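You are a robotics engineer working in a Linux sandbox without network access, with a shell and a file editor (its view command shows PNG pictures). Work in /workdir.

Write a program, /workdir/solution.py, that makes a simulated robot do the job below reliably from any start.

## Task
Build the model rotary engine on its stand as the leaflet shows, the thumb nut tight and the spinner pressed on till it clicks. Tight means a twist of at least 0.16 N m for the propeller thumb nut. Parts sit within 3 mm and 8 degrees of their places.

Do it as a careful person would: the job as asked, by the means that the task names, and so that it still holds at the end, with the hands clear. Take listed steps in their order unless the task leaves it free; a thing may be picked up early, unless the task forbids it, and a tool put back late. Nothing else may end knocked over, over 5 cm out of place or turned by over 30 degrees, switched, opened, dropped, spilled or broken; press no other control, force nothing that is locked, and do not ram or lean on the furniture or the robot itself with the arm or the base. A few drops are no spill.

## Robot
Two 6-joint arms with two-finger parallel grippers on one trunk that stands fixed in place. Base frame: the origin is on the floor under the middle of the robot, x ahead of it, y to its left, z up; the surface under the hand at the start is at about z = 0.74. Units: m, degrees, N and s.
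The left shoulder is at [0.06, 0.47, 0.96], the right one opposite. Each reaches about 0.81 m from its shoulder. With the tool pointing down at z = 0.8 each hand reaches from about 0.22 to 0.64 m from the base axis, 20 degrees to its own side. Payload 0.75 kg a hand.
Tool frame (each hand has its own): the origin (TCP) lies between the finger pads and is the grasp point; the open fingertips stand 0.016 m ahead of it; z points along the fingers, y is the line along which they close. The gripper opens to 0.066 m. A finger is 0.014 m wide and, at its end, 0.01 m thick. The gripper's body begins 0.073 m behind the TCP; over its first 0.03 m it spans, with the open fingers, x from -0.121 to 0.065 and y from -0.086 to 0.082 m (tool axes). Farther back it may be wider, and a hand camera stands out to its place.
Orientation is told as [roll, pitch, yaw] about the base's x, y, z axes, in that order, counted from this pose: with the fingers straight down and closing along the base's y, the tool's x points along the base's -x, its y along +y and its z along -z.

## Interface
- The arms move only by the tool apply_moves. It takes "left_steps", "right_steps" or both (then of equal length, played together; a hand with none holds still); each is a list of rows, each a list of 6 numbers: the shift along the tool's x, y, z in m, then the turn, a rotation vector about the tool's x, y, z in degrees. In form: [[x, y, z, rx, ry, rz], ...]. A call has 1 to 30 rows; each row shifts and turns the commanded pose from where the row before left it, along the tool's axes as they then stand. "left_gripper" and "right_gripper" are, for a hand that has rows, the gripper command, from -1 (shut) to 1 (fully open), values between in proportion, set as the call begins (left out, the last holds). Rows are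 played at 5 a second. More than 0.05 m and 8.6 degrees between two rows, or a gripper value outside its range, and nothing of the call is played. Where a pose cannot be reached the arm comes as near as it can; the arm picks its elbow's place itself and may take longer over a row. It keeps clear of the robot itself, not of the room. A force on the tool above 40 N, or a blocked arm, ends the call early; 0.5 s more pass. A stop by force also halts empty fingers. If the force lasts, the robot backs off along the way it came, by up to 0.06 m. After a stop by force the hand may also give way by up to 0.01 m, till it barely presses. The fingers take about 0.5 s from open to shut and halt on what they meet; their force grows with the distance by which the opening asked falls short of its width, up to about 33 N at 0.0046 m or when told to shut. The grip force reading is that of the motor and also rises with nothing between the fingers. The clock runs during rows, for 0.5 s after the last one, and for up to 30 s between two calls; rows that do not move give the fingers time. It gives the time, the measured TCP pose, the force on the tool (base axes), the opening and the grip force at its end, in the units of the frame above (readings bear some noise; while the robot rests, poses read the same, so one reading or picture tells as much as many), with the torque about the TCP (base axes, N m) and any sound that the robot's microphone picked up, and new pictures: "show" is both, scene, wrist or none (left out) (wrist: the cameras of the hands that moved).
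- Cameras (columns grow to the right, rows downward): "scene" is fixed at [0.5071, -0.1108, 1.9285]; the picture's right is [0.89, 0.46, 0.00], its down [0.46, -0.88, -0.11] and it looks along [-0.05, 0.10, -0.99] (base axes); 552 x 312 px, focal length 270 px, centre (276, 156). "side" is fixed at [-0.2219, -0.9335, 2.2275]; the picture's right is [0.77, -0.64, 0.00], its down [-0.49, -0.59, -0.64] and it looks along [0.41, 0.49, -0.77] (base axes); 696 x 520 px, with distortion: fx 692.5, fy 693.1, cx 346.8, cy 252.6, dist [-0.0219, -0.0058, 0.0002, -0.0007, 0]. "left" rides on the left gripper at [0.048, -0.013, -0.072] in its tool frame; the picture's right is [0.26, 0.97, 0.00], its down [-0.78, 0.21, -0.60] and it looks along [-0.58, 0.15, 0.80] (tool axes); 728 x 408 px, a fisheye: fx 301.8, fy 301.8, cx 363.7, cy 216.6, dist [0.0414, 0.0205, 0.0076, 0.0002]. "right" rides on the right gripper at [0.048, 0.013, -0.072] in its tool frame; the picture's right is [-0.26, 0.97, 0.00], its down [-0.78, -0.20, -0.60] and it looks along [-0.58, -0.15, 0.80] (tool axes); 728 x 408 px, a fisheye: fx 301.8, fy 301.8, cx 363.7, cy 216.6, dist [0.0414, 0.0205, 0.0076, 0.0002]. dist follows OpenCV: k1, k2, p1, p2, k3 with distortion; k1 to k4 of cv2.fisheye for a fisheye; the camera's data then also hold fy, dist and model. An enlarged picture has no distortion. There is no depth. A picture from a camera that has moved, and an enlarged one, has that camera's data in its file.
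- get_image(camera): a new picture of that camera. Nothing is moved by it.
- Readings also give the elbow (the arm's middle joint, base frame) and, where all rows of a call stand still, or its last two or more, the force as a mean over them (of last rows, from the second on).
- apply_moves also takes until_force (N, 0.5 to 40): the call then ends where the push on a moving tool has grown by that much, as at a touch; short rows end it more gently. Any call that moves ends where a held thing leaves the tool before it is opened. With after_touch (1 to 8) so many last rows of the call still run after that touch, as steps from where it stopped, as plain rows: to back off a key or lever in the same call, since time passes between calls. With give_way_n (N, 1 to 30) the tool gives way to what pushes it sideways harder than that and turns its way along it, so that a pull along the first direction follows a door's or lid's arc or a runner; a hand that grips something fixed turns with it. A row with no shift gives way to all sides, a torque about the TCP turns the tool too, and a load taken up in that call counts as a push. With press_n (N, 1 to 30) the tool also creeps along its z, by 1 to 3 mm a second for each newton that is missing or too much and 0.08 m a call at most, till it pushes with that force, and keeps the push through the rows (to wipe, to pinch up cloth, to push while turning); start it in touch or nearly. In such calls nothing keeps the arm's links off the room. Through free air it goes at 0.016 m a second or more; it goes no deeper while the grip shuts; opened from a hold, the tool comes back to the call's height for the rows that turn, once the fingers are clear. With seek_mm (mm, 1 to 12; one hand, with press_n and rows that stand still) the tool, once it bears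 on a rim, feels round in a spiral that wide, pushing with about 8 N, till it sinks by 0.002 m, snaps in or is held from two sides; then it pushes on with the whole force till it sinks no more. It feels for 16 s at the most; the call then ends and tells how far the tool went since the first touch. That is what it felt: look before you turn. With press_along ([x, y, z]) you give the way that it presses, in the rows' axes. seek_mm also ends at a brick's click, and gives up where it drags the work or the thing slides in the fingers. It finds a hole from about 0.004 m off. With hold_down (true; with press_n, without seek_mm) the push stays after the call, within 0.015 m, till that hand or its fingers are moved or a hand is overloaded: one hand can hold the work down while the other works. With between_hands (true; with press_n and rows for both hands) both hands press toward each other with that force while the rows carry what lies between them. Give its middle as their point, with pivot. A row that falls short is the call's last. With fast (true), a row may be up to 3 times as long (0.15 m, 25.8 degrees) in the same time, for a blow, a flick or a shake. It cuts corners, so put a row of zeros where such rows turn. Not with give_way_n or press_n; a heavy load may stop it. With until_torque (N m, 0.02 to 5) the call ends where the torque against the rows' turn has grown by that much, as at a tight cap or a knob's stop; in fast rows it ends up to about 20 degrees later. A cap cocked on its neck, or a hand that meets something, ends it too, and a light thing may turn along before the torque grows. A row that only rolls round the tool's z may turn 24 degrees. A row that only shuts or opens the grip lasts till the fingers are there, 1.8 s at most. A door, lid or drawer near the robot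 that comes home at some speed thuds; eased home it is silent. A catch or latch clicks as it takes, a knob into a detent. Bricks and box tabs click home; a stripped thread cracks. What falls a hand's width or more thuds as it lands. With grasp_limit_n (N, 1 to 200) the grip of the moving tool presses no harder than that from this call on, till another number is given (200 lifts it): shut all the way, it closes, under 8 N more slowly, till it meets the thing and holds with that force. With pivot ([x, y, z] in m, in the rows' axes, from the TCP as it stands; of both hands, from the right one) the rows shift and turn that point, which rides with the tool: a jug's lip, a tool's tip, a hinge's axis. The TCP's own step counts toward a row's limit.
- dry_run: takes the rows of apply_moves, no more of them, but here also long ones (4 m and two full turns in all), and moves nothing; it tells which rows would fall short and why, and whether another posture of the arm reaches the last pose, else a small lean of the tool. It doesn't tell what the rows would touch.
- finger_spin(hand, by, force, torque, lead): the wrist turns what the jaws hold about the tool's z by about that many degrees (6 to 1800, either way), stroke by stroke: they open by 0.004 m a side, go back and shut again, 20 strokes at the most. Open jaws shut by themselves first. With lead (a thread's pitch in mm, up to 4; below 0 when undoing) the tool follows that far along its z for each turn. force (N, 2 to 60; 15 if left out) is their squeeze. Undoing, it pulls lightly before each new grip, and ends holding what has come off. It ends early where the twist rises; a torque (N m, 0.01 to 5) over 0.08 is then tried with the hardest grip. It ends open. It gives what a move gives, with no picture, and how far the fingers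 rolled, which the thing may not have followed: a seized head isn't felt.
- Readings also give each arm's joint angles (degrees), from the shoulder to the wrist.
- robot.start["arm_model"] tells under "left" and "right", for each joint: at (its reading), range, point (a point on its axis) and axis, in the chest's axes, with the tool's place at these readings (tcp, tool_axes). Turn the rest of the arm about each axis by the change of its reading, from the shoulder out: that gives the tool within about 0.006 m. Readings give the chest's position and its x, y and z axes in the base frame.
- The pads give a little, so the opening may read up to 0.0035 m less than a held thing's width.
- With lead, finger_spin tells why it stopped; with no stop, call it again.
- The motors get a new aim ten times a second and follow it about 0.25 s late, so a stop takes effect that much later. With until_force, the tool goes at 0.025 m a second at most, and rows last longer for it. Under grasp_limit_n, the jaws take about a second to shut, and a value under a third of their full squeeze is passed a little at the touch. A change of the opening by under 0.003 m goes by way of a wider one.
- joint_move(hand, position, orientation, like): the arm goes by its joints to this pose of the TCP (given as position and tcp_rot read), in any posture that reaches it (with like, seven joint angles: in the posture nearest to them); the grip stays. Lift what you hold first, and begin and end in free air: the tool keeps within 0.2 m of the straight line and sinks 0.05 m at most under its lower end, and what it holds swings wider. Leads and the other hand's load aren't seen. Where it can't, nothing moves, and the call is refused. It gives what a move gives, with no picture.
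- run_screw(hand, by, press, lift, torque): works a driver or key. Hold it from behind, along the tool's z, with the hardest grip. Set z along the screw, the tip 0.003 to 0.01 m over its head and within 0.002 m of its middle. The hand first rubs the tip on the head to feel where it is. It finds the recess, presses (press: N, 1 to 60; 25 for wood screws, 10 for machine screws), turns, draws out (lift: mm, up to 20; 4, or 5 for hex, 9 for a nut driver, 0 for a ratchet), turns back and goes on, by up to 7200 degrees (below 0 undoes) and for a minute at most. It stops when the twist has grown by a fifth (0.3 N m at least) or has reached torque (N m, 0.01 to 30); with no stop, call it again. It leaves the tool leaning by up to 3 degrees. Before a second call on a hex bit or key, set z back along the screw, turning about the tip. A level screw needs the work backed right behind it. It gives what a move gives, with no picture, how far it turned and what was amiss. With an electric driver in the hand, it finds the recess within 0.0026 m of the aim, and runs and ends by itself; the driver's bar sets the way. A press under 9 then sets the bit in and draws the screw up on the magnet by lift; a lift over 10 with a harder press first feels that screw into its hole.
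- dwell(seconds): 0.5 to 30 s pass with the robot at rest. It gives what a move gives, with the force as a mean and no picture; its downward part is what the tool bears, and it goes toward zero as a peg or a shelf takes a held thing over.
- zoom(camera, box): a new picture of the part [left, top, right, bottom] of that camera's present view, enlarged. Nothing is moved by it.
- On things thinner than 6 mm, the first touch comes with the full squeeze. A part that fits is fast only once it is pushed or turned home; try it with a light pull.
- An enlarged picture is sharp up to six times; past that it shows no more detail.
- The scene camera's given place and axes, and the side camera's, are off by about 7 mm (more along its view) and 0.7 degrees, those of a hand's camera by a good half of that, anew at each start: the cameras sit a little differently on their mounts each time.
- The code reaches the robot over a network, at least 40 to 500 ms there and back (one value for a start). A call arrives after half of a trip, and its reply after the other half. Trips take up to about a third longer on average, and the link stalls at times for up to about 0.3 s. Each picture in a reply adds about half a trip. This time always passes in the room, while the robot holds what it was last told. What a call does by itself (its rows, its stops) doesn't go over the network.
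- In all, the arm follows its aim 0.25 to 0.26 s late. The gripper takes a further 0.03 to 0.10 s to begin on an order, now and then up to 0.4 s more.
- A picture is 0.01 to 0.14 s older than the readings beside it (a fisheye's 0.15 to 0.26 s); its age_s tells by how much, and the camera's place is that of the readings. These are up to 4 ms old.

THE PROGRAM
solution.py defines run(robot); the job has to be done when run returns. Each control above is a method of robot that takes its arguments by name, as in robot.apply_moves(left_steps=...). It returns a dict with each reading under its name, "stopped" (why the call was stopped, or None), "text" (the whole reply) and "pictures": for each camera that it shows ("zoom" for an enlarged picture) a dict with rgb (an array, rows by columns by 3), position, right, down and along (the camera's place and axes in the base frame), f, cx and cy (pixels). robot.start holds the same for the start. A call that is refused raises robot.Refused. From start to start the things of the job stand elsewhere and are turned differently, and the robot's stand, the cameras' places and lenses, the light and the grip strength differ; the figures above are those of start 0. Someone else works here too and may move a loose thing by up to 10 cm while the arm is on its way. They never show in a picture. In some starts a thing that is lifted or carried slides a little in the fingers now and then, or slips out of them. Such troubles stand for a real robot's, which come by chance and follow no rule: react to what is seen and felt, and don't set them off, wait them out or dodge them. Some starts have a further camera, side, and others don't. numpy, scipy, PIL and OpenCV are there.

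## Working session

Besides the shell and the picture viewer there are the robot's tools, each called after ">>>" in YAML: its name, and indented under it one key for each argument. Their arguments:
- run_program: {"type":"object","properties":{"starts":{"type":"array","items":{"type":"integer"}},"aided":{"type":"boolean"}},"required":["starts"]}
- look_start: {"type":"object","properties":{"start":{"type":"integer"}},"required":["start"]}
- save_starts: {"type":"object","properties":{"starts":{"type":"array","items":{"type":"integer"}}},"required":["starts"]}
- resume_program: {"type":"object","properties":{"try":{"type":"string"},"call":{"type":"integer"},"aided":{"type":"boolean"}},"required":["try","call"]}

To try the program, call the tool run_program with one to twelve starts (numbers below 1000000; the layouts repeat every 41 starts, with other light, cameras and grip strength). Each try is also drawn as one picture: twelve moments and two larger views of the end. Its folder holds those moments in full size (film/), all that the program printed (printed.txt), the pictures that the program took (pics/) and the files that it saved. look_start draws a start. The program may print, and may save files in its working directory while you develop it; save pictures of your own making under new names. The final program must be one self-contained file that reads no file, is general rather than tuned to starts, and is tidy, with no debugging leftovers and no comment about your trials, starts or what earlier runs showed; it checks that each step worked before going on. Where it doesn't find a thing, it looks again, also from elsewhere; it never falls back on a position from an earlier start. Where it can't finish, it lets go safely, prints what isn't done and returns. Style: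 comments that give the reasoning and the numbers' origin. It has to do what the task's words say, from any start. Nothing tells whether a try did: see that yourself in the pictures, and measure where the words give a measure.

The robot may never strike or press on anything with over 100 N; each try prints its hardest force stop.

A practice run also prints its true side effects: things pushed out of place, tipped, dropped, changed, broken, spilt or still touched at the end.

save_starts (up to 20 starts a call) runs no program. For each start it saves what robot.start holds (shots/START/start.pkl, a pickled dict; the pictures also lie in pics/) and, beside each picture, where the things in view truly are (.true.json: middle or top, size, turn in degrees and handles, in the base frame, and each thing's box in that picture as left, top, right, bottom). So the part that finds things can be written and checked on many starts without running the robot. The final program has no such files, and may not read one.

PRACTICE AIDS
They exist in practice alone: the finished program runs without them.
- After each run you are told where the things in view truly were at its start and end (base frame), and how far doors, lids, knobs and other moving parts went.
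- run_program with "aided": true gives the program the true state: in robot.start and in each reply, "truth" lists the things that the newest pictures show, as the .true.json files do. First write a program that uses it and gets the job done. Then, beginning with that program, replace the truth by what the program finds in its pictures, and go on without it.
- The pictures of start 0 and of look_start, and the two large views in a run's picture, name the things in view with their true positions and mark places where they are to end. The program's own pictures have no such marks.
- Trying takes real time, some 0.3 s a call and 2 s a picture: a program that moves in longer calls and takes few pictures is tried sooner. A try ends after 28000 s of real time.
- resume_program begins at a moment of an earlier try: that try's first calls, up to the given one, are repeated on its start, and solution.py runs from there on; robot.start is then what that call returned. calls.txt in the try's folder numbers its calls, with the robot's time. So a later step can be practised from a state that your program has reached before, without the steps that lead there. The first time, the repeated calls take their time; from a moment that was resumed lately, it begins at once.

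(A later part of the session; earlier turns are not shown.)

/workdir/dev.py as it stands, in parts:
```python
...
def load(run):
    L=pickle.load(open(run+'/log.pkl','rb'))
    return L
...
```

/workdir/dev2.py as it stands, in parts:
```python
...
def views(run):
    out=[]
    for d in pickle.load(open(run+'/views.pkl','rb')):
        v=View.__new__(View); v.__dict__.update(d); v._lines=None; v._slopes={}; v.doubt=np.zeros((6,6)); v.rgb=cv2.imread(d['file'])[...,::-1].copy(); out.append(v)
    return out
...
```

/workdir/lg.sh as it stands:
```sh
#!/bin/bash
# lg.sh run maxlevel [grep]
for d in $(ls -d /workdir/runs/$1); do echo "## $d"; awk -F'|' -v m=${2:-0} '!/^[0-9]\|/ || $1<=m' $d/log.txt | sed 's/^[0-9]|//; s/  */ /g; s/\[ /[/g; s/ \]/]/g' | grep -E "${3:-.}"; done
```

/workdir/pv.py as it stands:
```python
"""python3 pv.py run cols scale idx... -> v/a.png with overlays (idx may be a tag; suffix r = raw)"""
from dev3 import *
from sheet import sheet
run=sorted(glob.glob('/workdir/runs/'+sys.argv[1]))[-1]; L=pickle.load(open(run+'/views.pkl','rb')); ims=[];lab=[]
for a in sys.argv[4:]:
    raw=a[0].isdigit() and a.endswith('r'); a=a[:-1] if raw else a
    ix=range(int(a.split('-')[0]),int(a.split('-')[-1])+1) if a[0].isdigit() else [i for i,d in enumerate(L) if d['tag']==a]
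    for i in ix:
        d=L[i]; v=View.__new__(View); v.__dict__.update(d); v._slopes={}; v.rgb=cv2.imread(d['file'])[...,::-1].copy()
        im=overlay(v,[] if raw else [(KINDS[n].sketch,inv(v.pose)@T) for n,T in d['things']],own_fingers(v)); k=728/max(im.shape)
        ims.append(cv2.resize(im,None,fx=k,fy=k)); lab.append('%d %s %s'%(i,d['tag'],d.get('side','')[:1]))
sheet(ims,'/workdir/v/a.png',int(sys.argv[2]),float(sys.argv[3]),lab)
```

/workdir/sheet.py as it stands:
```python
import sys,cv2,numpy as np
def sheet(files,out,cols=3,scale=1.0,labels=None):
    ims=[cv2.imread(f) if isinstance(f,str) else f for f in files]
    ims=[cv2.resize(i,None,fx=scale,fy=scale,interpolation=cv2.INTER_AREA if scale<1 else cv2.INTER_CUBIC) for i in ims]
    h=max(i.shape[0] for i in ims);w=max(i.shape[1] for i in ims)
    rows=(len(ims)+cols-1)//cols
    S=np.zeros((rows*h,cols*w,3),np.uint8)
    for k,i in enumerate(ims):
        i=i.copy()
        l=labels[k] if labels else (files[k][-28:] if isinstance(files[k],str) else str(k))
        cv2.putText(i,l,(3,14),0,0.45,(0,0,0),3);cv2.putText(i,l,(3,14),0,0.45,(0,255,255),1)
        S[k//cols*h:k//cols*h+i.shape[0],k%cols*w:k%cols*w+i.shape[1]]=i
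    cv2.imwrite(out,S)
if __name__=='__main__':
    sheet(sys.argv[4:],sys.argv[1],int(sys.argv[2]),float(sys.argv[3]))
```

View /workdir/v/a.png

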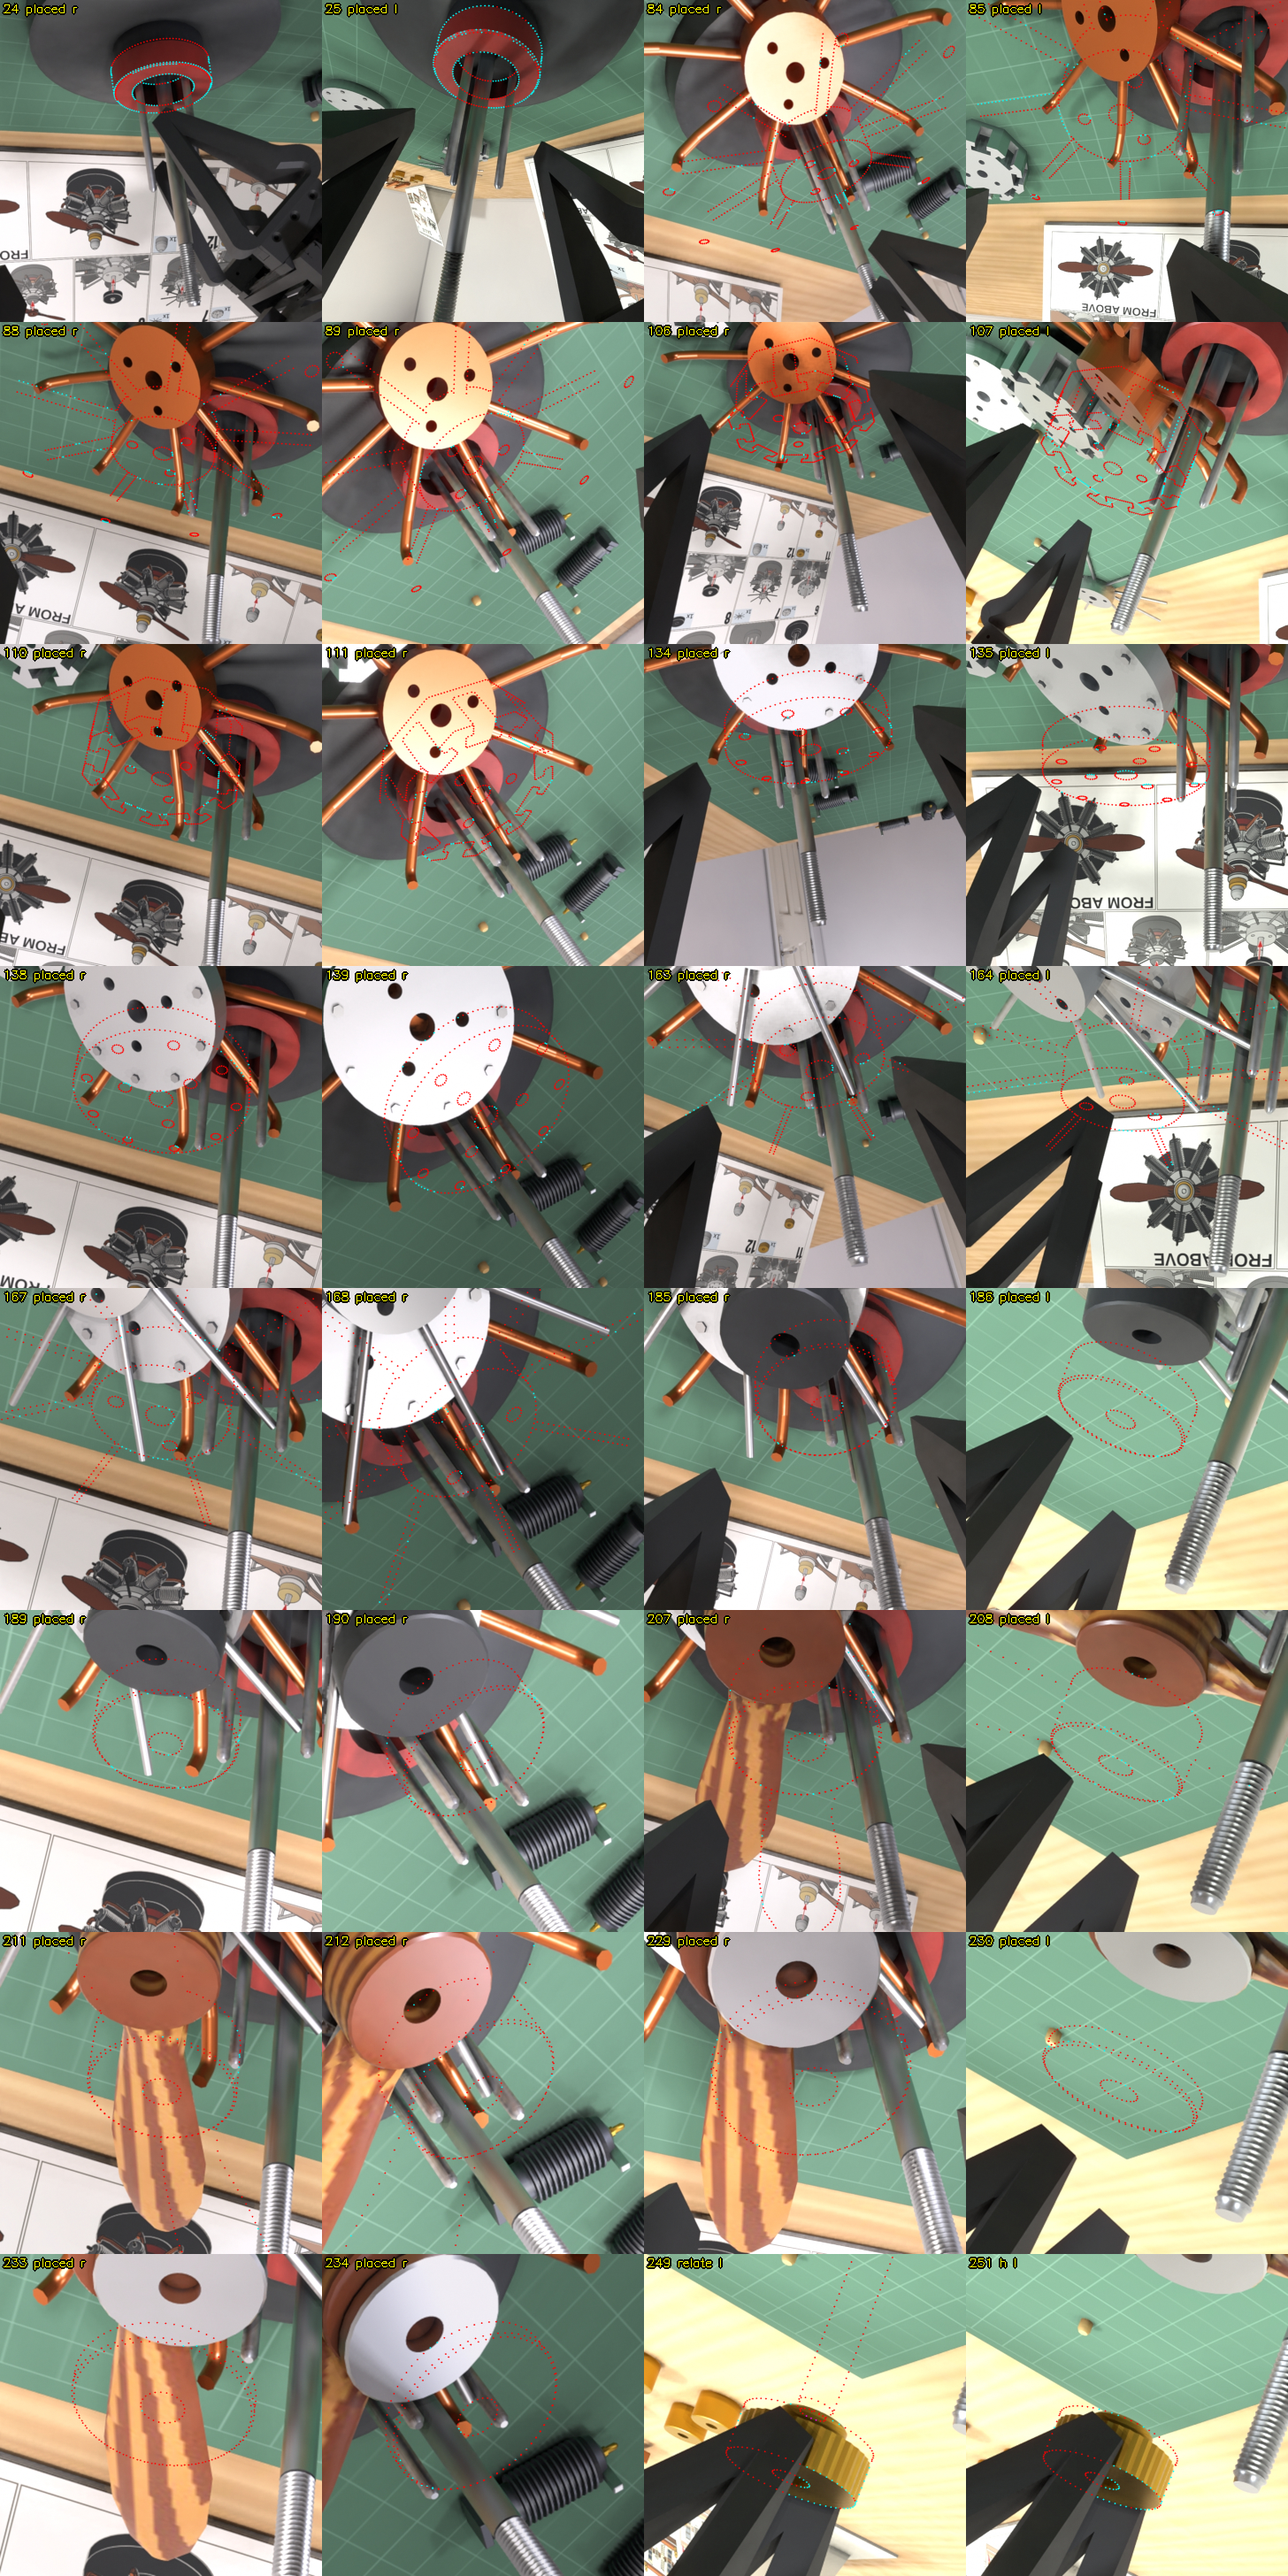

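```bash
cd /workdir; ./lg.sh '026*start48' 1 | cut -c1-150 | sed -n '/checkpoint mounting/,/checkpoint intake/p' | grep -vE "bearings|slid|align|  grip|choose" | grep -E "TROUBLE|!!|inspect|entry|left|placed|model|put|watch|over" | head -60; python3 - <<'E'
import pickle
L=pickle.load(open('/workdir/runs/026_start48/views.pkl','rb'))
print([(i,d['tag'][:4],d['call']) for i,d in enumerate(L) if 24<=i<=86 and d['tag']!='bearings'])
E
```

```text
112|197 inspect intake pipe ring [587.13 399.34 0.74] z [0. -0. 1.] merit 0.61
136|238 watch [-0.34 -0.88 0.32] 0.28 own [-0.84 0.54] hidden 0.12
146|250 model [-0.62 -1.52 0.34 -0.05] [0.71 0.47] [0.14 0.16 0.18 0.98]
150|257 over [0.02 -0.14 3.33 -0.04 -0.25 -0.16] True
155|260 model [-0.63 -1.67 0.18 0.43] [0.68 0.42] [0.14 0.16 0.23 0.85]
161|268 over [-0.37 0.17 5.35 -0.17 0.34 -0.09] True
167|272 model [-0.56 -1.7 0.42 0.43] [0.63 0.39] [0.14 0.15 0.19 0.83]
172|279 over [0.23 -0.19 4.8 -0.1 -0.02 0.13] True
181|286 model [-0.58 -2.34 1.02 -0.] [0.46 0.47] [0.16 0.2 0.21 1.]
183|290 over [-0.01 -0.05 3.77 -0.38 -0.05 -0.14] True
187|293 entry left 6.5 [1.63 -0.62 6.55 -0.95 -1.07 0.03]
194|299 model [-0.52 -1.16 0.78 0.11] [0.34 0.49] [0.16 0.18 0.21 0.82]
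198|305 over [0.08 -0.2 5.31 0.21 -0.34 -0.47] True
202|307 model [-0.94 -2.29 0.63 -0.01] [0.59 0.43] [0.16 0.18 0.22 1.]
203|310 over [0.27 0.36 4.45 0.1 -0.59 -0.36] True
208|313 model [-1.25 -1.78 0.6 0.01] [0.35 0.46] [0.18 0.26 0.24 0.99]
209|316 over [0.19 0.5 4.07 0.37 -0.3 -0.52] True
213|318 model [-0.31 -1.53 0.21 0.03] [0.54 0.46] [0.18 0.19 0.26 0.98]
214|320 over [0.28 0.02 3.24 0.39 -0.24 -0.58] True
218|324 entry left 7.1 [1.14 -0.75 7.16 -0.17 -1.29 -0.97]
224|329 model [-0.22 -1.87 0.18 -0.13] [0.34 0.45] [0.18 0.22 0.31 0.72]
229|336 over [0.25 -0.34 4.26 -0.02 0.26 0.06] True
234|339 model [-0.97 -2.38 0.58 0.01] [0.53 0.39] [0.2 0.22 0.28 1.]
239|345 over [0.28 -0.55 4.43 -0.5 -0.18 0.19] True
244|348 model [-1.81 -3.04 0.35 0.01] [0.55 0.32] [0.23 0.25 0.28 1.]
248|354 over [-0.03 -0.19 3.33 -0.69 -0.3 0.25] True
253|357 model [-1.62 -2.62 0.13 0.02] [0.45 0.32] [0.25 0.25 0.29 1.]
259|365 over [-0.44 -0.12 2.15 0.04 0.03 -0.03] True
262|368 entry left 6.8 [2.09 -1.5 6.96 -1.18 -1.59 -0.31]
268|372 model [-0.73 -2.97 0.14 0.02] [0.57 0.29] [0.26 0.26 0.29 1.]
272|378 over [0.13 -0.07 4.37 -0.54 -0.45 0.07] True
278|382 model [-1.02 -2.34 0.14 0.] [0.36 0.36] [0.27 0.3 0.3 1.]
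282|388 over [0.09 -0.12 4.6 -0.05 0.16 -0.44] True
286|390 model [-0.99 -2.77 0.16 0.01] [0.33 0.38] [0.28 0.31 0.31 1.]
289|395 over [0.27 0.05 2.95 -0.05 0.07 -0.2] True
293|397 model [-1.18 -3. 0. 0.01] [0.37 0.37] [0.29 0.33 0.4 1.]
297|403 over [-0.06 -0.33 3.96 -0.13 -0.22 0.01] True
302|408 entry left 5.1 [0.73 -0.69 5.2 -0.41 -1.64 -0.79]
303|410 TROUBLE the intake pipe ring does not go onto the stand
327|450 put down [1.08 0.56 -0.12 0.08 -1.93 0.37]
339|466 inspect intake pipe ring [545.43 370.28 0.29] z [-0. -0. 1.] merit 0.61
355|500 watch [-0.36 -0.88 0.32] 0.28 own [-0.93 0.37] hidden 0.12
365|512 model [-0.14 2.63 0.1 -0.01] [0.11 0.35] [0.16 0.17 0.29 1.]
369|518 over [-0.11 -0.17 3.96 -0.24 0.12 0.25] False
377|523 model [1.49 5.1 -0.03 -0.21] [0.12 0.36] [0.17 0.17 0.32 0.94]
383|532 over [0.13 -0.15 3.97 0.12 -0.03 -0.43] False
388|535 model [-0.36 1.96 0. 0.] [0.13 0.37] [0.17 0.19 0.4 1.]
388|535 over [0.06 -0.47 4.08 0.04 -0.19 -0.49] False
392|539 model [-0.35 1.8 -0. 0.] [0.12 0.37] [0.18 0.19 0.4 1.]
398|547 over [0.21 -0.34 4.27 0.14 -0.01 -0.54] False
402|551 entry left 0.7 [1.11 -1.45 0.76 -0.13 -1.55 -1.39]
409|565 left 62.9
420|575 placed [0.15 0.17 31.34 0.62 0.52 -0.02] [0.08 0.15]
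431|597 placed [0.07 0.32 19.78 0.19 -0.55 0.25] [0.1 0.09]
[(24, 'plac', 102), (25, 'plac', 102), (28, 'insp', 112), (29, 'insp', 112), (31, 'befo', 117), (32, 'grip', 133), (34, 'rela', 146), (35, 'rela', 146), (36, 'rela', 155), (37, 'rela', 155), (38, 'rela', 167), (39, 'rela', 167), (40, 'rela', 181), (41, 'rela', 181), (42, 'rela', 194), (43, 'rela', 194), (44, 'rela', 202), (45, 'rela', 202), (46, 'rela', 208), (47, 'rela', 208), (48, 'rela', 213), (49, 'rela', 213), (50, 'rela', 224), (51, 'rela', 224), (52, 'rela', 234), (53, 'rela', 234), (54, 'rela', 244), (55, 'rela', 244), (56, 'rela', 253), (57, 'rela', 253), (58, 'rela', 268), (59, 'rela', 268), (60, 'rela', 278), (61, 'rela', 278), (62, 'rela', 286), (63, 'rela', 286), (64, 'rela', 293), (65, 'rela', 293), (66, 'grip', 314), (70, 'insp', 339), (71, 'insp', 339), (73, 'befo', 344), (74, 'grip', 353), (76, 'rela', 365), (77, 'rela', 365), (78, 'rela', 377), (79, 'rela', 377), (80, 'rela', 388), (81, 'rela', 388), (82, 'rela', 392), (83, 'rela', 392), (84, 'plac', 420), (85, 'plac', 420)]
```

```bash
cd /workdir; python3 pv.py '026*start48' 3 0.6 34 35 36 37 50 51
```

```text
(no output)
```

View /workdir/v/a.png

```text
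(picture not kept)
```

```bash
cd /workdir; sed -n 25,122p src/g_find.py; sed -n 141,252p src/d_shape.py
```

```text
                           + ((light - np.clip(light, low, high)) / 0.15) ** 2))
    return np.maximum(match, 0.6 * (rgb[..., :2].min(-1) > 240)) if colour in ('steel', 'brass') else match


def own_fingers(view):
    """The fingers in the camera's frame."""
    if not hasattr(view, 'fingers'):
        view.fingers = Shape().add(fingers_shape(view.opening), inv(view.pose) @ view.tool, edges=False)
    return view.fingers


def cover_of(view, others):
    """All that may hide a thing, in the camera's frame: the fingers, and other shapes, each given with its pose."""
    cover = Shape().add(own_fingers(view))
    for shape, T in others:
        cover.add(shape, inv(view.pose) @ T, edges=False)
    return cover


def shows(view, points):
    """Which points are in the picture and clear of the fingers."""
    p = apply(inv(view.pose), points)
    return view.inside(view.project(p), 2) & (p[:, 2] > 0.02) & ~own_fingers(view).hides(p, np.zeros(3), 2 * MM)


def colours_at(view, points):
    pixels = np.clip(view.project(apply(inv(view.pose), points)), 0, view.size - 1).astype(int)
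    return view.rgb[pixels[:, 1], pixels[:, 0]]


class Thing:
    """A thing's pose in the mat's frame, with its covariance."""

    def __init__(self, kind, T, spread):
        self.kind, self.pose, self.spread = kind, T, spread
        self.share, self.placed = 0.0, False

    @property
    def middle(self):
        return apply(self.pose, self.kind.middle)

    @property
    def tilt(self):
        return np.arccos(np.clip(self.pose[2, 2], -1, 1))

    def cloud(self):
        return apply(self.pose, self.kind.cloud)

    def measure(self, view, reach=3 * MM, others=(), shape=None, about=None):
        """Takes in one picture, as a Kalman filter does. Returns the share of the edges found.

        about is the middle of what the picture shows of the thing.
        """
        to_camera, cover = inv(view.pose), cover_of(view, others)
        about = self.middle if about is None else about
        # What a single picture gets wrong, however sharp it is: depth and lean most of all.
        ray, lever = about - view.pose[:3, 3], np.eye(6)
        lever[:3, 3:] = np.cross(np.eye(3), about - self.pose[:3, 3])
        own = lever @ spread_of([0.15 * MM, 0.15 * MM, self.kind.blur * norm(ray)], np.array([0.6, 0.6, 0.25]) * DEG,
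                                np.column_stack([*square_to(unit(ray)), unit(ray)])) @ lever.T
        B, prior = np.kron(np.eye(2), to_camera[:3, :3]), self.spread + own + view.doubt
        T, H, share = fit_shape(view, shape or self.kind.sketch, to_camera @ self.pose, B @ prior @ B.T, reach, cover)
        gain = self.spread @ np.linalg.inv(prior)
        learnt = prior - np.linalg.inv(np.linalg.inv(prior) + B.T @ H @ B)
        self.pose = nudged(self.pose, gain @ gap(self.pose, view.pose @ T))
        self.spread = self.spread - gain @ learnt @ gain.T
        return share

    def slide_to_fit(self, views, others, ways, reach):
        """Tries shifts along one or two ways, and makes the one at which the pictures show most of the edges."""
        shifts = np.array(list(itertools.product(np.arange(-reach, reach + 0.1 * MM, MM / 3), repeat=len(ways)))) @ ways
        shares = np.mean([shares_shifted(view, self.kind.sketch, inv(view.pose) @ self.pose, shifts @ view.pose[:3, :3],
                                         cover_of(view, hiding)) for view, hiding in zip(views, others)], 0)
        self.pose = shifted(self.pose, shifts[np.argmax(shares - 0.03 * norm(shifts) / reach)])
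        best = np.argmax(shares); log('   slid', shifts[best] / MM, '%.2f next %.2f' % (shares[best], shares[norm(shifts - shifts[best]) > 1.5 * MM].max()), level=2)  #dev

    def seen(self, views, T=None, width=1 * MM, shape=None):
        T, shape = self.pose if T is None else T, shape or self.kind.sketch
        return np.mean([share_seen(view, shape, inv(view.pose) @ T, width, own_fingers(view)) for view in views])

    def fit(self, views, reach=4 * MM):
        """Fits to several pictures, coarsely and then finely, and notes how much of the thing they show."""
        spread = self.spread
        for step in (reach, reach / 2):
            self.spread = spread
            for view in views:
                self.measure(view, step)
        self.share = self.seen(views, width=0.8 * MM)
        return self

    def colour_match(self, views):
        kind = self.kind
        radius = {RING: 0.8, SPINNER: 0.35, PEG: 0.3}.get(kind, 0.6) * kind.radius
        points = apply(self.pose, radius * radial(np.arange(36) * 10 * DEG) + Z * kind.height)
        match = np.mean([np.percentile(likeness(view, colours_at(view, points), kind.colour), 65) for view in views])
        return min(1.0, 0.1 + 1.3 * match)


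def seen_edges(view, shape, T, cover=None):
    """The edges of a shape at pose T in the camera's frame that the picture can show.

    cover is a shape in the camera's frame that may hide some of them.
    """
    eye = inv(T)[:3, 3]
    points, tangents, weights = shape.outline(eye)
    keep = np.nonzero(view.inside(view.project(apply(T, points)), 3) & (apply(T, points)[:, 2] > 0.02)
                      & (norm(np.cross(tangents, unit(points - eye))) > 0.2))[0]
    keep = keep[~shape.hides(points[keep], eye)]
    if cover is not None:
        keep = keep[~cover.hides(apply(T, points[keep]), np.zeros(3), 0.0)]
    return points[keep], tangents[keep], weights[keep]


def edge_pixels(view, T, points, tangents):
    """The edge points in the picture, and the unit normals of the edges there."""
    p = apply(T, points)
    pixels = view.project(p)
    along = unit(view.project(p + 1e-4 * tangents @ T[:3, :3].T) - pixels)
    return pixels, along[:, ::-1] * [-1, 1]


def edges_near(view, pixels, normals, reach):
    """For each point, the offsets and strengths (0 to 1) of up to three edges within reach along its normal."""
    level = int(np.clip(np.log2(reach / 6), 0, 3))
    scale, steps = 2 ** level, int(np.ceil(reach / 2 ** level)) + 1
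    grid = ((pixels + 0.5) / scale - 0.5)[:, None] + normals[:, None] * np.arange(-steps, steps + 1)[:, None]
    gx, gy, light = (cv2.remap(g, grid.astype(np.float32), None, cv2.INTER_LINEAR) for g in view.slopes(level))
    nx, ny = normals.T[:, :, None, None]
    across, along = norm(gx * nx + gy * ny), norm(gy * nx - gx * ny)
    left, middle, right = across[:, :-2], across[:, 1:-1], across[:, 2:]
    peak = (middle > left) & (middle >= right) & (along[:, 1:-1] < 0.6 * middle)
    strength = np.where(peak, middle ** 2 / (middle ** 2 + (EDGE_SLOPE * light[:, 1:-1]) ** 2 + 1e-9), 0)
    offset = np.arange(1 - steps, steps) + 0.5 * (left - right) / np.minimum(left - 2 * middle + right, -1e-9)
    best = np.argsort(-strength, 1)[:, :3]
    return np.take_along_axis(offset, best, 1) * scale, np.take_along_axis(strength, best, 1)


EDGE_SLOPE = 0.03       # change of log brightness per pixel at which an edge counts half


def edge_terms(view, T, edges, found, width):
    """Normal equations that pull a shape at T (camera frame) onto the edges found, and the weight that fits."""
    points, _, weights = edges
    pixels, normals, offsets, strengths = found
    p = apply(T, points)
    misses = np.sum((view.project(p) - pixels) * normals, 1)[:, None] - offsets
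    votes = strengths / (1 + (misses / width) ** 2) ** 2
    best = np.argmax(votes, 1)[:, None]
    miss, vote = np.take_along_axis(misses, best, 1)[:, 0], np.take_along_axis(votes, best, 1)[:, 0] * weights
    slope = np.c_[normals, -np.sum(normals * p[:, :2], 1) / p[:, 2]] * (view.f / p[:, 2:])
    J = np.c_[slope, np.cross(p - T[:3, 3], slope)]
    # Neighbouring points share their errors, so each counts as no better than a pixel.
    w = vote / max(width, 1.0) ** 2
    return (J.T * w) @ J, (J.T * w) @ miss, vote


def fit_shape(view, shape, T, spread, reach=3 * MM, cover=None, prior=None):
    """Refines the pose T of a shape in the camera's frame.

    spread is the 6 x 6 covariance of the prior (T unless given), reach how far off T may be.
    Returns the pose, the information that the picture gave, and the share of the edges that was found.
    """
    prior, firm = T if prior is None else prior, np.linalg.inv(spread)
    pixel = norm(T[:3, 3]) / view.f
    least = max(4.0, 0.6 * MM / pixel)
    reach = max(reach / pixel, least)
    while True:
        edges = seen_edges(view, shape, T, cover)
        if len(edges[0]) < 12:
            return T, np.zeros((6, 6)), 0.0
        pixels, normals = edge_pixels(view, T, *edges[:2])
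        found = (pixels, normals, *edges_near(view, pixels, normals, reach))
        for width in np.array([0.6, 0.45, 0.3, 0.25]) * reach:
            H, g, vote = edge_terms(view, T, edges, found, width)
            T = nudged(T, -np.linalg.solve(H + firm, g + firm @ gap(prior, T)))
        if reach <= least:
            return T, H, edge_terms(view, T, edges, found, least / 2)[2].sum() / edges[2].sum()
        reach = max(reach * 0.5, least)


def shares_shifted(view, shape, T, shifts, cover=None):
    """For each of many small shifts of a shape, the share of its edges that lie right on one in the picture."""
    points, tangents, weights = seen_edges(view, shape, T, cover)
    if len(points) < 12:
        return np.zeros(len(shifts))
    thin = slice(None, None, len(points) // 400 + 1)
    nx, ny = edge_pixels(view, T, points[thin], tangents[thin])[1].T[..., None]
    points = apply(T, points[thin])
    level = int(np.clip(np.log2(0.35 * MM * view.f / norm(points.mean(0))), 0, 3))
    grid = (view.project(points + shifts[:, None]) + 0.5) / 2 ** level - 0.5
    gx, gy, light = (cv2.remap(g, grid.astype(np.float32), None, cv2.INTER_LINEAR) for g in view.slopes(level))
    across, along = np.sum((gx * nx + gy * ny) ** 2, -1), np.sum((gy * nx - gx * ny) ** 2, -1)
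    return across / (across + 3 * along + (EDGE_SLOPE * light) ** 2 + 1e-9) @ weights[thin] / weights[thin].sum()


def share_seen(view, shape, T, width=1 * MM, cover=None):
    """The share of a shape's edges that the picture shows within about this width, without any fitting."""
    edges = seen_edges(view, shape, T, cover)
    if len(edges[0]) < 12:
        return 0.0
    pixels, normals = edge_pixels(view, T, *edges[:2])
    width = max(width * view.f / norm(T[:3, 3]), 2.0)
    offsets, strengths = edges_near(view, pixels, normals, 2 * width)
    return (strengths / (1 + (offsets / width) ** 2) ** 2).max(1) @ edges[2] / edges[2].sum()


def spread_of(shift, lean, axes=np.eye(3)):
    """A pose covariance from spreads along and about three axes (the columns)."""
    B = np.kron(np.eye(2), axes)
    return B @ np.diag(np.r_[np.broadcast_to(shift, 3), np.broadcast_to(lean, 3)] ** 2) @ B.T
```

```bash
cd /workdir; ./lg.sh '026*start45' 0 | cut -c1-150 | sed -n '/checkpoint crankcase/,$p' | grep -E "SLOT|TROUBLE|left|placed|put down|missed|!!" ; for s in 45 47 86; do ./lg.sh "026*start$s" 1 | grep -E " model " | awk '{gsub(/[\[\]]/,""); d=sqrt($3*$3+$4*$4); printf "%.1f ", d} END {print ""}'; done
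```

```text
313|464 SLOT 8
380|576 left -0.10672058372106219 seen [-0.19 -0.33 -0.09 -0.5 -0.04 0.13]
387|584 placed [-0.01 -0.4 0.13 0.9 1.92 -0.06] [0.57 0.51]
387|584 SLOT 7
429|659 put down [-0.72 0.32 0.13 0.03 0.25 0.4]
466|705 put down [0.9 0.03 -0.31 -0.02 -0.22 -0.29]
550|806 left -1.069513491161092 seen [-0.46 -0.07 0.04 0.47 -0. 0.42]
561|818 placed [-0.32 -0.32 0.24 2.59 0.65 0.45] [0.65 0.66]
561|818 SLOT 6
604|896 put down [-1.13 0.56 0.55 0.14 0.3 -0.12]
639|947 put down [0.17 0.7 0.39 0.48 0.69 0.]
707|1046 left -0.76551365487805 seen [0.39 -0.05 -0.08 0.98 -0.34 -0.42]
714|1054 placed [0.24 -0.15 0.05 2.59 -0.47 0.35] [0.51 0.65]
714|1054 SLOT 5
795|1158 missed [1.51 -0.6 5.27 -0.4 -0.55 0.23]
832|1200 left -0.38106984934563326 seen [0. 0.28 -0.14 0.75 0.55 0.65]
839|1209 placed [-0.02 -0.77 0.2 -0.69 -1.49 1.48] [0.51 0.57]
839|1209 SLOT 4
878|1277 put down [-0.68 0.34 1.03 0.35 -0.77 0.2]
936|1349 left 0.01314080113072602 seen [-0.44 0.24 0.02 0.29 0.24 0.33]
947|1361 placed [-0.37 0.21 -0.21 1.51 -1.08 0.95] [0.39 0.52]
947|1361 SLOT 3
1012|1454 left -0.6142470860689142 seen [-0.05 0.1 -0. -0.27 0.03 0.16]
1020|1464 placed [-0.21 -0.04 0.19 -0.38 -2.39 0.97] [0.67 0.63]
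1020|1464 SLOT 2
1093|1566 left -1.5381997755226917 seen [-2.77 4.22 10.25 -20.04 -7.65 0.32]
1103|1579 placed [-0. -0.68 0.64 -0.69 1.31 0.15] [0.23 0.33]
1113|1598 placed [-0.72 -0.16 9.87 -0.92 1.54 -0.05] [0.31 0.1]
1113|1598 SLOT 1
1173|1682 left 0.040486052868313194 seen [0.09 0.07 0.36 0.29 0.68 -0.65]
1181|1691 placed [0.45 0.06 0.34 -1.71 0.16 0.27] [0.57 0.61]
1181|1691 SLOT 0
1246|1782 left -1.659521328573235 seen [0.21 0.2 0.1 -1.42 1.68 0.15]
1257|1794 placed [-0.57 -0.01 0.46 -1.18 0.27 0.28] [0.5 0.38]
0.2 0.5 0.4 0.6 0.7 0.5 0.4 0.2 0.2 0.2 0.5 0.5 0.5 0.9 0.3 0.1 0.1 1.0 0.3 0.3 0.6 0.2 0.1 0.1 0.3 0.4 0.2 0.6 0.7 0.2 0.4 0.4 0.2 0.5 0.3 0.1 0.4 0.5 0.2 0.4 0.4 0.2 0.4 0.2 
1.4 0.5 1.5 0.5 0.8 0.1 1.7 0.6 0.5 
0.3 0.1 0.3 0.2 0.5 0.3 0.5 0.2 
```

```bash
cd /workdir; ./lg.sh '026*start47' 1 | cut -c1-190 | sed -n '/checkpoint crankcase/,$p' | grep -E "SLOT|slots|TROUBLE| left|placed|put down|missed|!!|inspect|choose|^[0-9|]+ grip.*lean" | head -50; grep -n "class View" -A42 src/b_grid.py | head -60
```

```text
308|414 slots [(8, -10, np.float64(2.8)), (7, -50, np.float64(2.3)), (0, 30, np.float64(2.6)), (6, -90, np.float64(1.8)), (5, -130, np.float64(1.4)), (4, -170, np.float64(0.5)), (3, 150, np.
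308|414 SLOT 8
311|450 bearings left True [0.63 -0.07 0.15 -0.02 -0.06 -0.03] [0.54 -0.08 -0.08 -0.03 0. -0.08]
316|455 bearings left True [-0.01 0.24 0.25 0.02 0. -0.02] [0.51 0.79 0.15 0.03 0.04 -0.1]
318|456 inspect cylinder [296.24 378.14 9.33] z [0.01 0.01 1.] merit 0.80
318|456 choose cylinder left cost 15.4 checks 870 z [0. 0. -1.] tip [30. 0. -7.] q [25. 18. 132. -3. 35. -37.] at [334. 331. 11.]
322|482 bearings left True [-0.24 0.45 -0.12 0.04 0.05 0.01] [0.29 0.56 -0.21 0.1 0.05 -0.02]
333|492 grip [0.22 -0.32 0.79 0.16 -0.23 0.07] [0.72 0.72 0.71 0.71] opening 19.2 lean -0 [28.89 -0.1 -8.17]
333|492 choose cylinder left cost 15.5 checks 1 z [0. -0. -1.] tip [28.89 -0.1 -8.17] q [25. 18. 131. -3. 35. -36.] at [334. 331. 11.]
337|511 bearings left True [0.07 0.04 0.17 0.01 -0. -0.02] [0.22 0.18 0.4 0.02 0.02 -0.08]
339|513 grip [0.11 -0.02 -0.07 -0.26 0.13 0.16] [0.71 0.71] opening 19.2 lean -0 [28.99 -0.13 -8.02]
344|518 put down [-0.08 0.18 -0. 0.38 0.7 -0.]
349|524 bearings left True [0.06 -0.02 -0.04 -0.01 -0. -0.01] [0.4 -0.21 0. -0.03 -0.01 -0.04]
354|529 bearings left True [0.03 0.02 0.14 -0. -0. -0.01] [0.45 0.29 0.32 -0.03 0.02 -0.01]
356|530 inspect cylinder [333.93 331.13 9.51] z [-0.01 -0.01 1.] merit 0.81
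356|530 choose cylinder left cost 15.4 checks 939 z [0. 0. -1.] tip [30. 0. -7.] q [25. 18. 132. -3. 35. -37.] at [334. 331. 11.]
359|548 bearings left True [0.03 0.05 0.05 0. 0. -0.01] [0.13 0.37 -0.1 -0. 0. -0.05]
372|560 grip [-0.18 0.32 0.29 0.06 -0.12 0.13] [0.72 0.72 0.72 0.71] opening 19.4 lean -0 [30.54 -0.08 -8.19]
372|560 choose cylinder left cost 15.5 checks 1 z [-0. -0. -1.] tip [30.54 -0.08 -8.19] q [25. 18. 132. -3. 35. -37.] at [334. 331. 11.]
375|570 bearings left True [0.01 0.03 0.03 0.01 0. -0.] [0.15 0.17 0.11 0.04 0.06 -0.03]
377|571 grip [-0.02 0.05 -0.03 0.04 0.04 0.02] [0.72 0.72] opening 19.4 lean -0 [30.47 -0.09 -8.19]
381|575 put down [-0.12 0.67 0.55 0.26 0.51 0.02]
386|582 bearings left True [0.02 -0.03 -0.02 -0.01 -0. -0.] [0.4 -0.5 -0.06 -0.02 -0.02 -0.02]
391|587 bearings left True [0.01 0.02 0.05 0. 0.01 -0.01] [0.39 0.15 0.09 0.02 0.03 -0.06]
393|588 inspect cylinder [333.78 331.37 10.07] z [-0. 0.01 1.] merit 0.81
393|588 choose cylinder left cost 15.4 checks 999 z [0. 0. -1.] tip [30. 0. -7.] q [25. 18. 132. -3. 35. -37.] at [334. 331. 11.]
396|610 bearings left True [0.01 0.02 0.01 0. 0. -0.] [0.12 0.21 -0.06 -0. 0.03 -0.01]
409|622 grip [-0.14 0.26 -0.16 0.37 0.14 0.15] [0.72 0.72 0.72 0.71] opening 19.4 lean 0 [30.14 -0.05 -8.13]
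409|622 choose cylinder left cost 15.5 checks 1 z [-0.01 0. -1.] tip [30.14 -0.05 -8.13] q [25. 18. 132. -2. 35. -38.] at [334. 331. 11.]
412|631 bearings left True [-0.01 0.03 0.02 0. 0. -0.01] [-0.03 0.27 0.15 0.04 0.03 -0.07]
414|633 grip [-0.02 -0.01 -0.02 -0.07 0.07 -0.02] [0.72 0.72] opening 19.4 lean 0 [30.14 -0.08 -8.09]
419|637 put down [-0.35 -0.04 0.02 0.16 0.25 -0.05]
424|644 bearings left True [0.01 -0.03 0. -0. -0. 0.] [0.28 -0.5 -0.08 -0.02 -0.04 0.01]
429|650 bearings left True [0.02 0.02 0.04 -0. -0. 0.] [0.49 0.15 0.15 -0.02 0.02 0.02]
431|651 inspect cylinder [333.58 330.94 9.59] z [-0.01 -0. 1.] merit 0.80
431|651 choose cylinder left cost 15.4 checks 1051 z [0. 0. -1.] tip [30. 0. -7.] q [25. 18. 132. -3. 35. -37.] at [334. 331. 11.]
434|668 bearings left True [0. 0.02 -0.01 -0. -0. -0.] [-0.13 0.24 -0.13 0.01 -0.04 -0.04]
447|680 grip [-0.2 0.3 0.27 0.04 -0.22 0.13] [0.7 0.7 0.7 0.7] opening 19.3 lean -0 [29.92 -0.09 -8.05]
447|680 choose cylinder left cost 15.5 checks 1 z [0. -0. -1.] tip [29.92 -0.09 -8.05] q [25. 18. 132. -3. 35. -37.] at [334. 331. 11.]
450|687 bearings left True [0. -0. 0.01 0. 0. -0.] [0.08 0. 0.16 0.01 0.03 -0.01]
452|688 grip [0.02 -0.01 -0.03 -0.05 0.04 0.01] [0.7 0.7] opening 19.3 lean -0 [29.94 -0.1 -8.01]
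456|691 put down [-0.12 -0.08 0.12 0.03 0.1 0.19]
461|698 bearings left True [0.01 -0.02 0.01 -0. -0. 0.] [0.23 -0.41 0.03 -0. -0.01 0.01]
466|703 bearings left True [0.01 -0. 0.03 -0. 0. -0.] [0.35 0.03 0.33 -0. 0.03 -0.01]
468|705 inspect cylinder [333.71 330.79 9.52] z [-0.01 -0. 1.] merit 0.80
468|705 choose cylinder left cost 15.4 checks 940 z [0. 0. -1.] tip [30. 0. -7.] q [25. 18. 132. -3. 35. -37.] at [334. 331. 11.]
471|726 bearings left True [0.03 -0. 0.03 -0. -0. -0.] [0.24 0.18 0.11 -0.01 -0.05 -0.05]
482|736 grip [0.06 -0.61 0.73 -0.55 0.08 -0.32] [0.7 0.71 0.7 0.64] opening 19.6 lean -1 [30.3 -0.2 -8.23]
482|736 choose cylinder left cost 15.5 checks 1 z [-0. -0.01 -1.] tip [30.3 -0.2 -8.23] q [25. 18. 132. -4. 34. -36.] at [334. 331. 11.]
485|746 bearings left True [-0.02 0.02 -0.03 0. 0.02 0.] [-0.12 0.23 0.03 0.01 0.04 -0.03]
8:class View:
9-    """An enlarged picture: a pinhole camera without distortion."""
10-
11-    def __init__(self, picture):
12-        self.rgb = picture['rgb']
13-        self.f, self.centre = picture['f'], np.array([picture['cx'], picture['cy']]) - 0.5
14-        self.size = np.array(self.rgb.shape[1::-1])
15-        self.read = camera_pose(picture)
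16-        self.doubt = np.zeros((6, 6))       # how unsure its place is, where that matters
17-        self._lines, self._slopes = None, {}
18-
19-    def project(self, points):
20-        return points[..., :2] / np.maximum(points[..., 2:], 1e-3) * self.f + self.centre
21-
22-    def rays(self, pixels):
23-        pixels = np.asarray(pixels, float)
24-        return np.concatenate([(pixels - self.centre) / self.f, np.ones_like(pixels[..., :1])], -1)
25-
26-    def inside(self, pixels, margin=0):
27-        return np.all((pixels >= margin) & (pixels <= self.size - 1 - margin), -1)
28-
29-    def slopes(self, level):
30-        """Each colour's slope along columns and rows, and the brightness, in the picture halved so many times."""
31-        if level not in self._slopes:
32-            small = cv2.resize(self.rgb.astype(np.float32), None, fx=0.5 ** level, fy=0.5 ** level,
33-                               interpolation=cv2.INTER_AREA)
34-            small = cv2.GaussianBlur(small, (0, 0), 0.7 if level else 1.0)
35-            self._slopes[level] = [cv2.Sobel(small, -1, i, 1 - i, scale=1 / 8) for i in (1, 0)] + [small.mean(2) + 40]
36-        return self._slopes[level]
37-
38-    def grid_lines(self, distance):
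39-        """Points on the mat's pale lines, each as its ray and the normal of the plane through the line."""
40-        if self._lines is None:
41-            # Work at a scale where a line (under 1 mm wide) is about two pixels wide.
42-            shrink = min(1.0, 2400 * distance / self.f)
43-            small = cv2.resize(self.rgb, None, fx=shrink, fy=shrink, interpolation=cv2.INTER_AREA)
44-            light = np.log(cv2.GaussianBlur(small.astype(np.float32).mean(2), (0, 0), 1.3) + 8)
45-            gx, gy = (cv2.Sobel(light, -1, i, 1 - i, scale=1 / 8) for i in (1, 0))
46-            xx, xy, yy = (cv2.Sobel(light, -1, i, 2 - i, scale=1 / 4) for i in (2, 1, 0))
47-            bend = (xx + yy) / 2 - np.hypot((xx - yy) / 2, xy)
48-            across = np.arctan2(2 * xy, xx - yy) / 2 + np.pi / 2
49-            nx, ny = np.cos(across), np.sin(across)
50-            offset = -(gx * nx + gy * ny) / np.minimum(bend, -1e-6)
```

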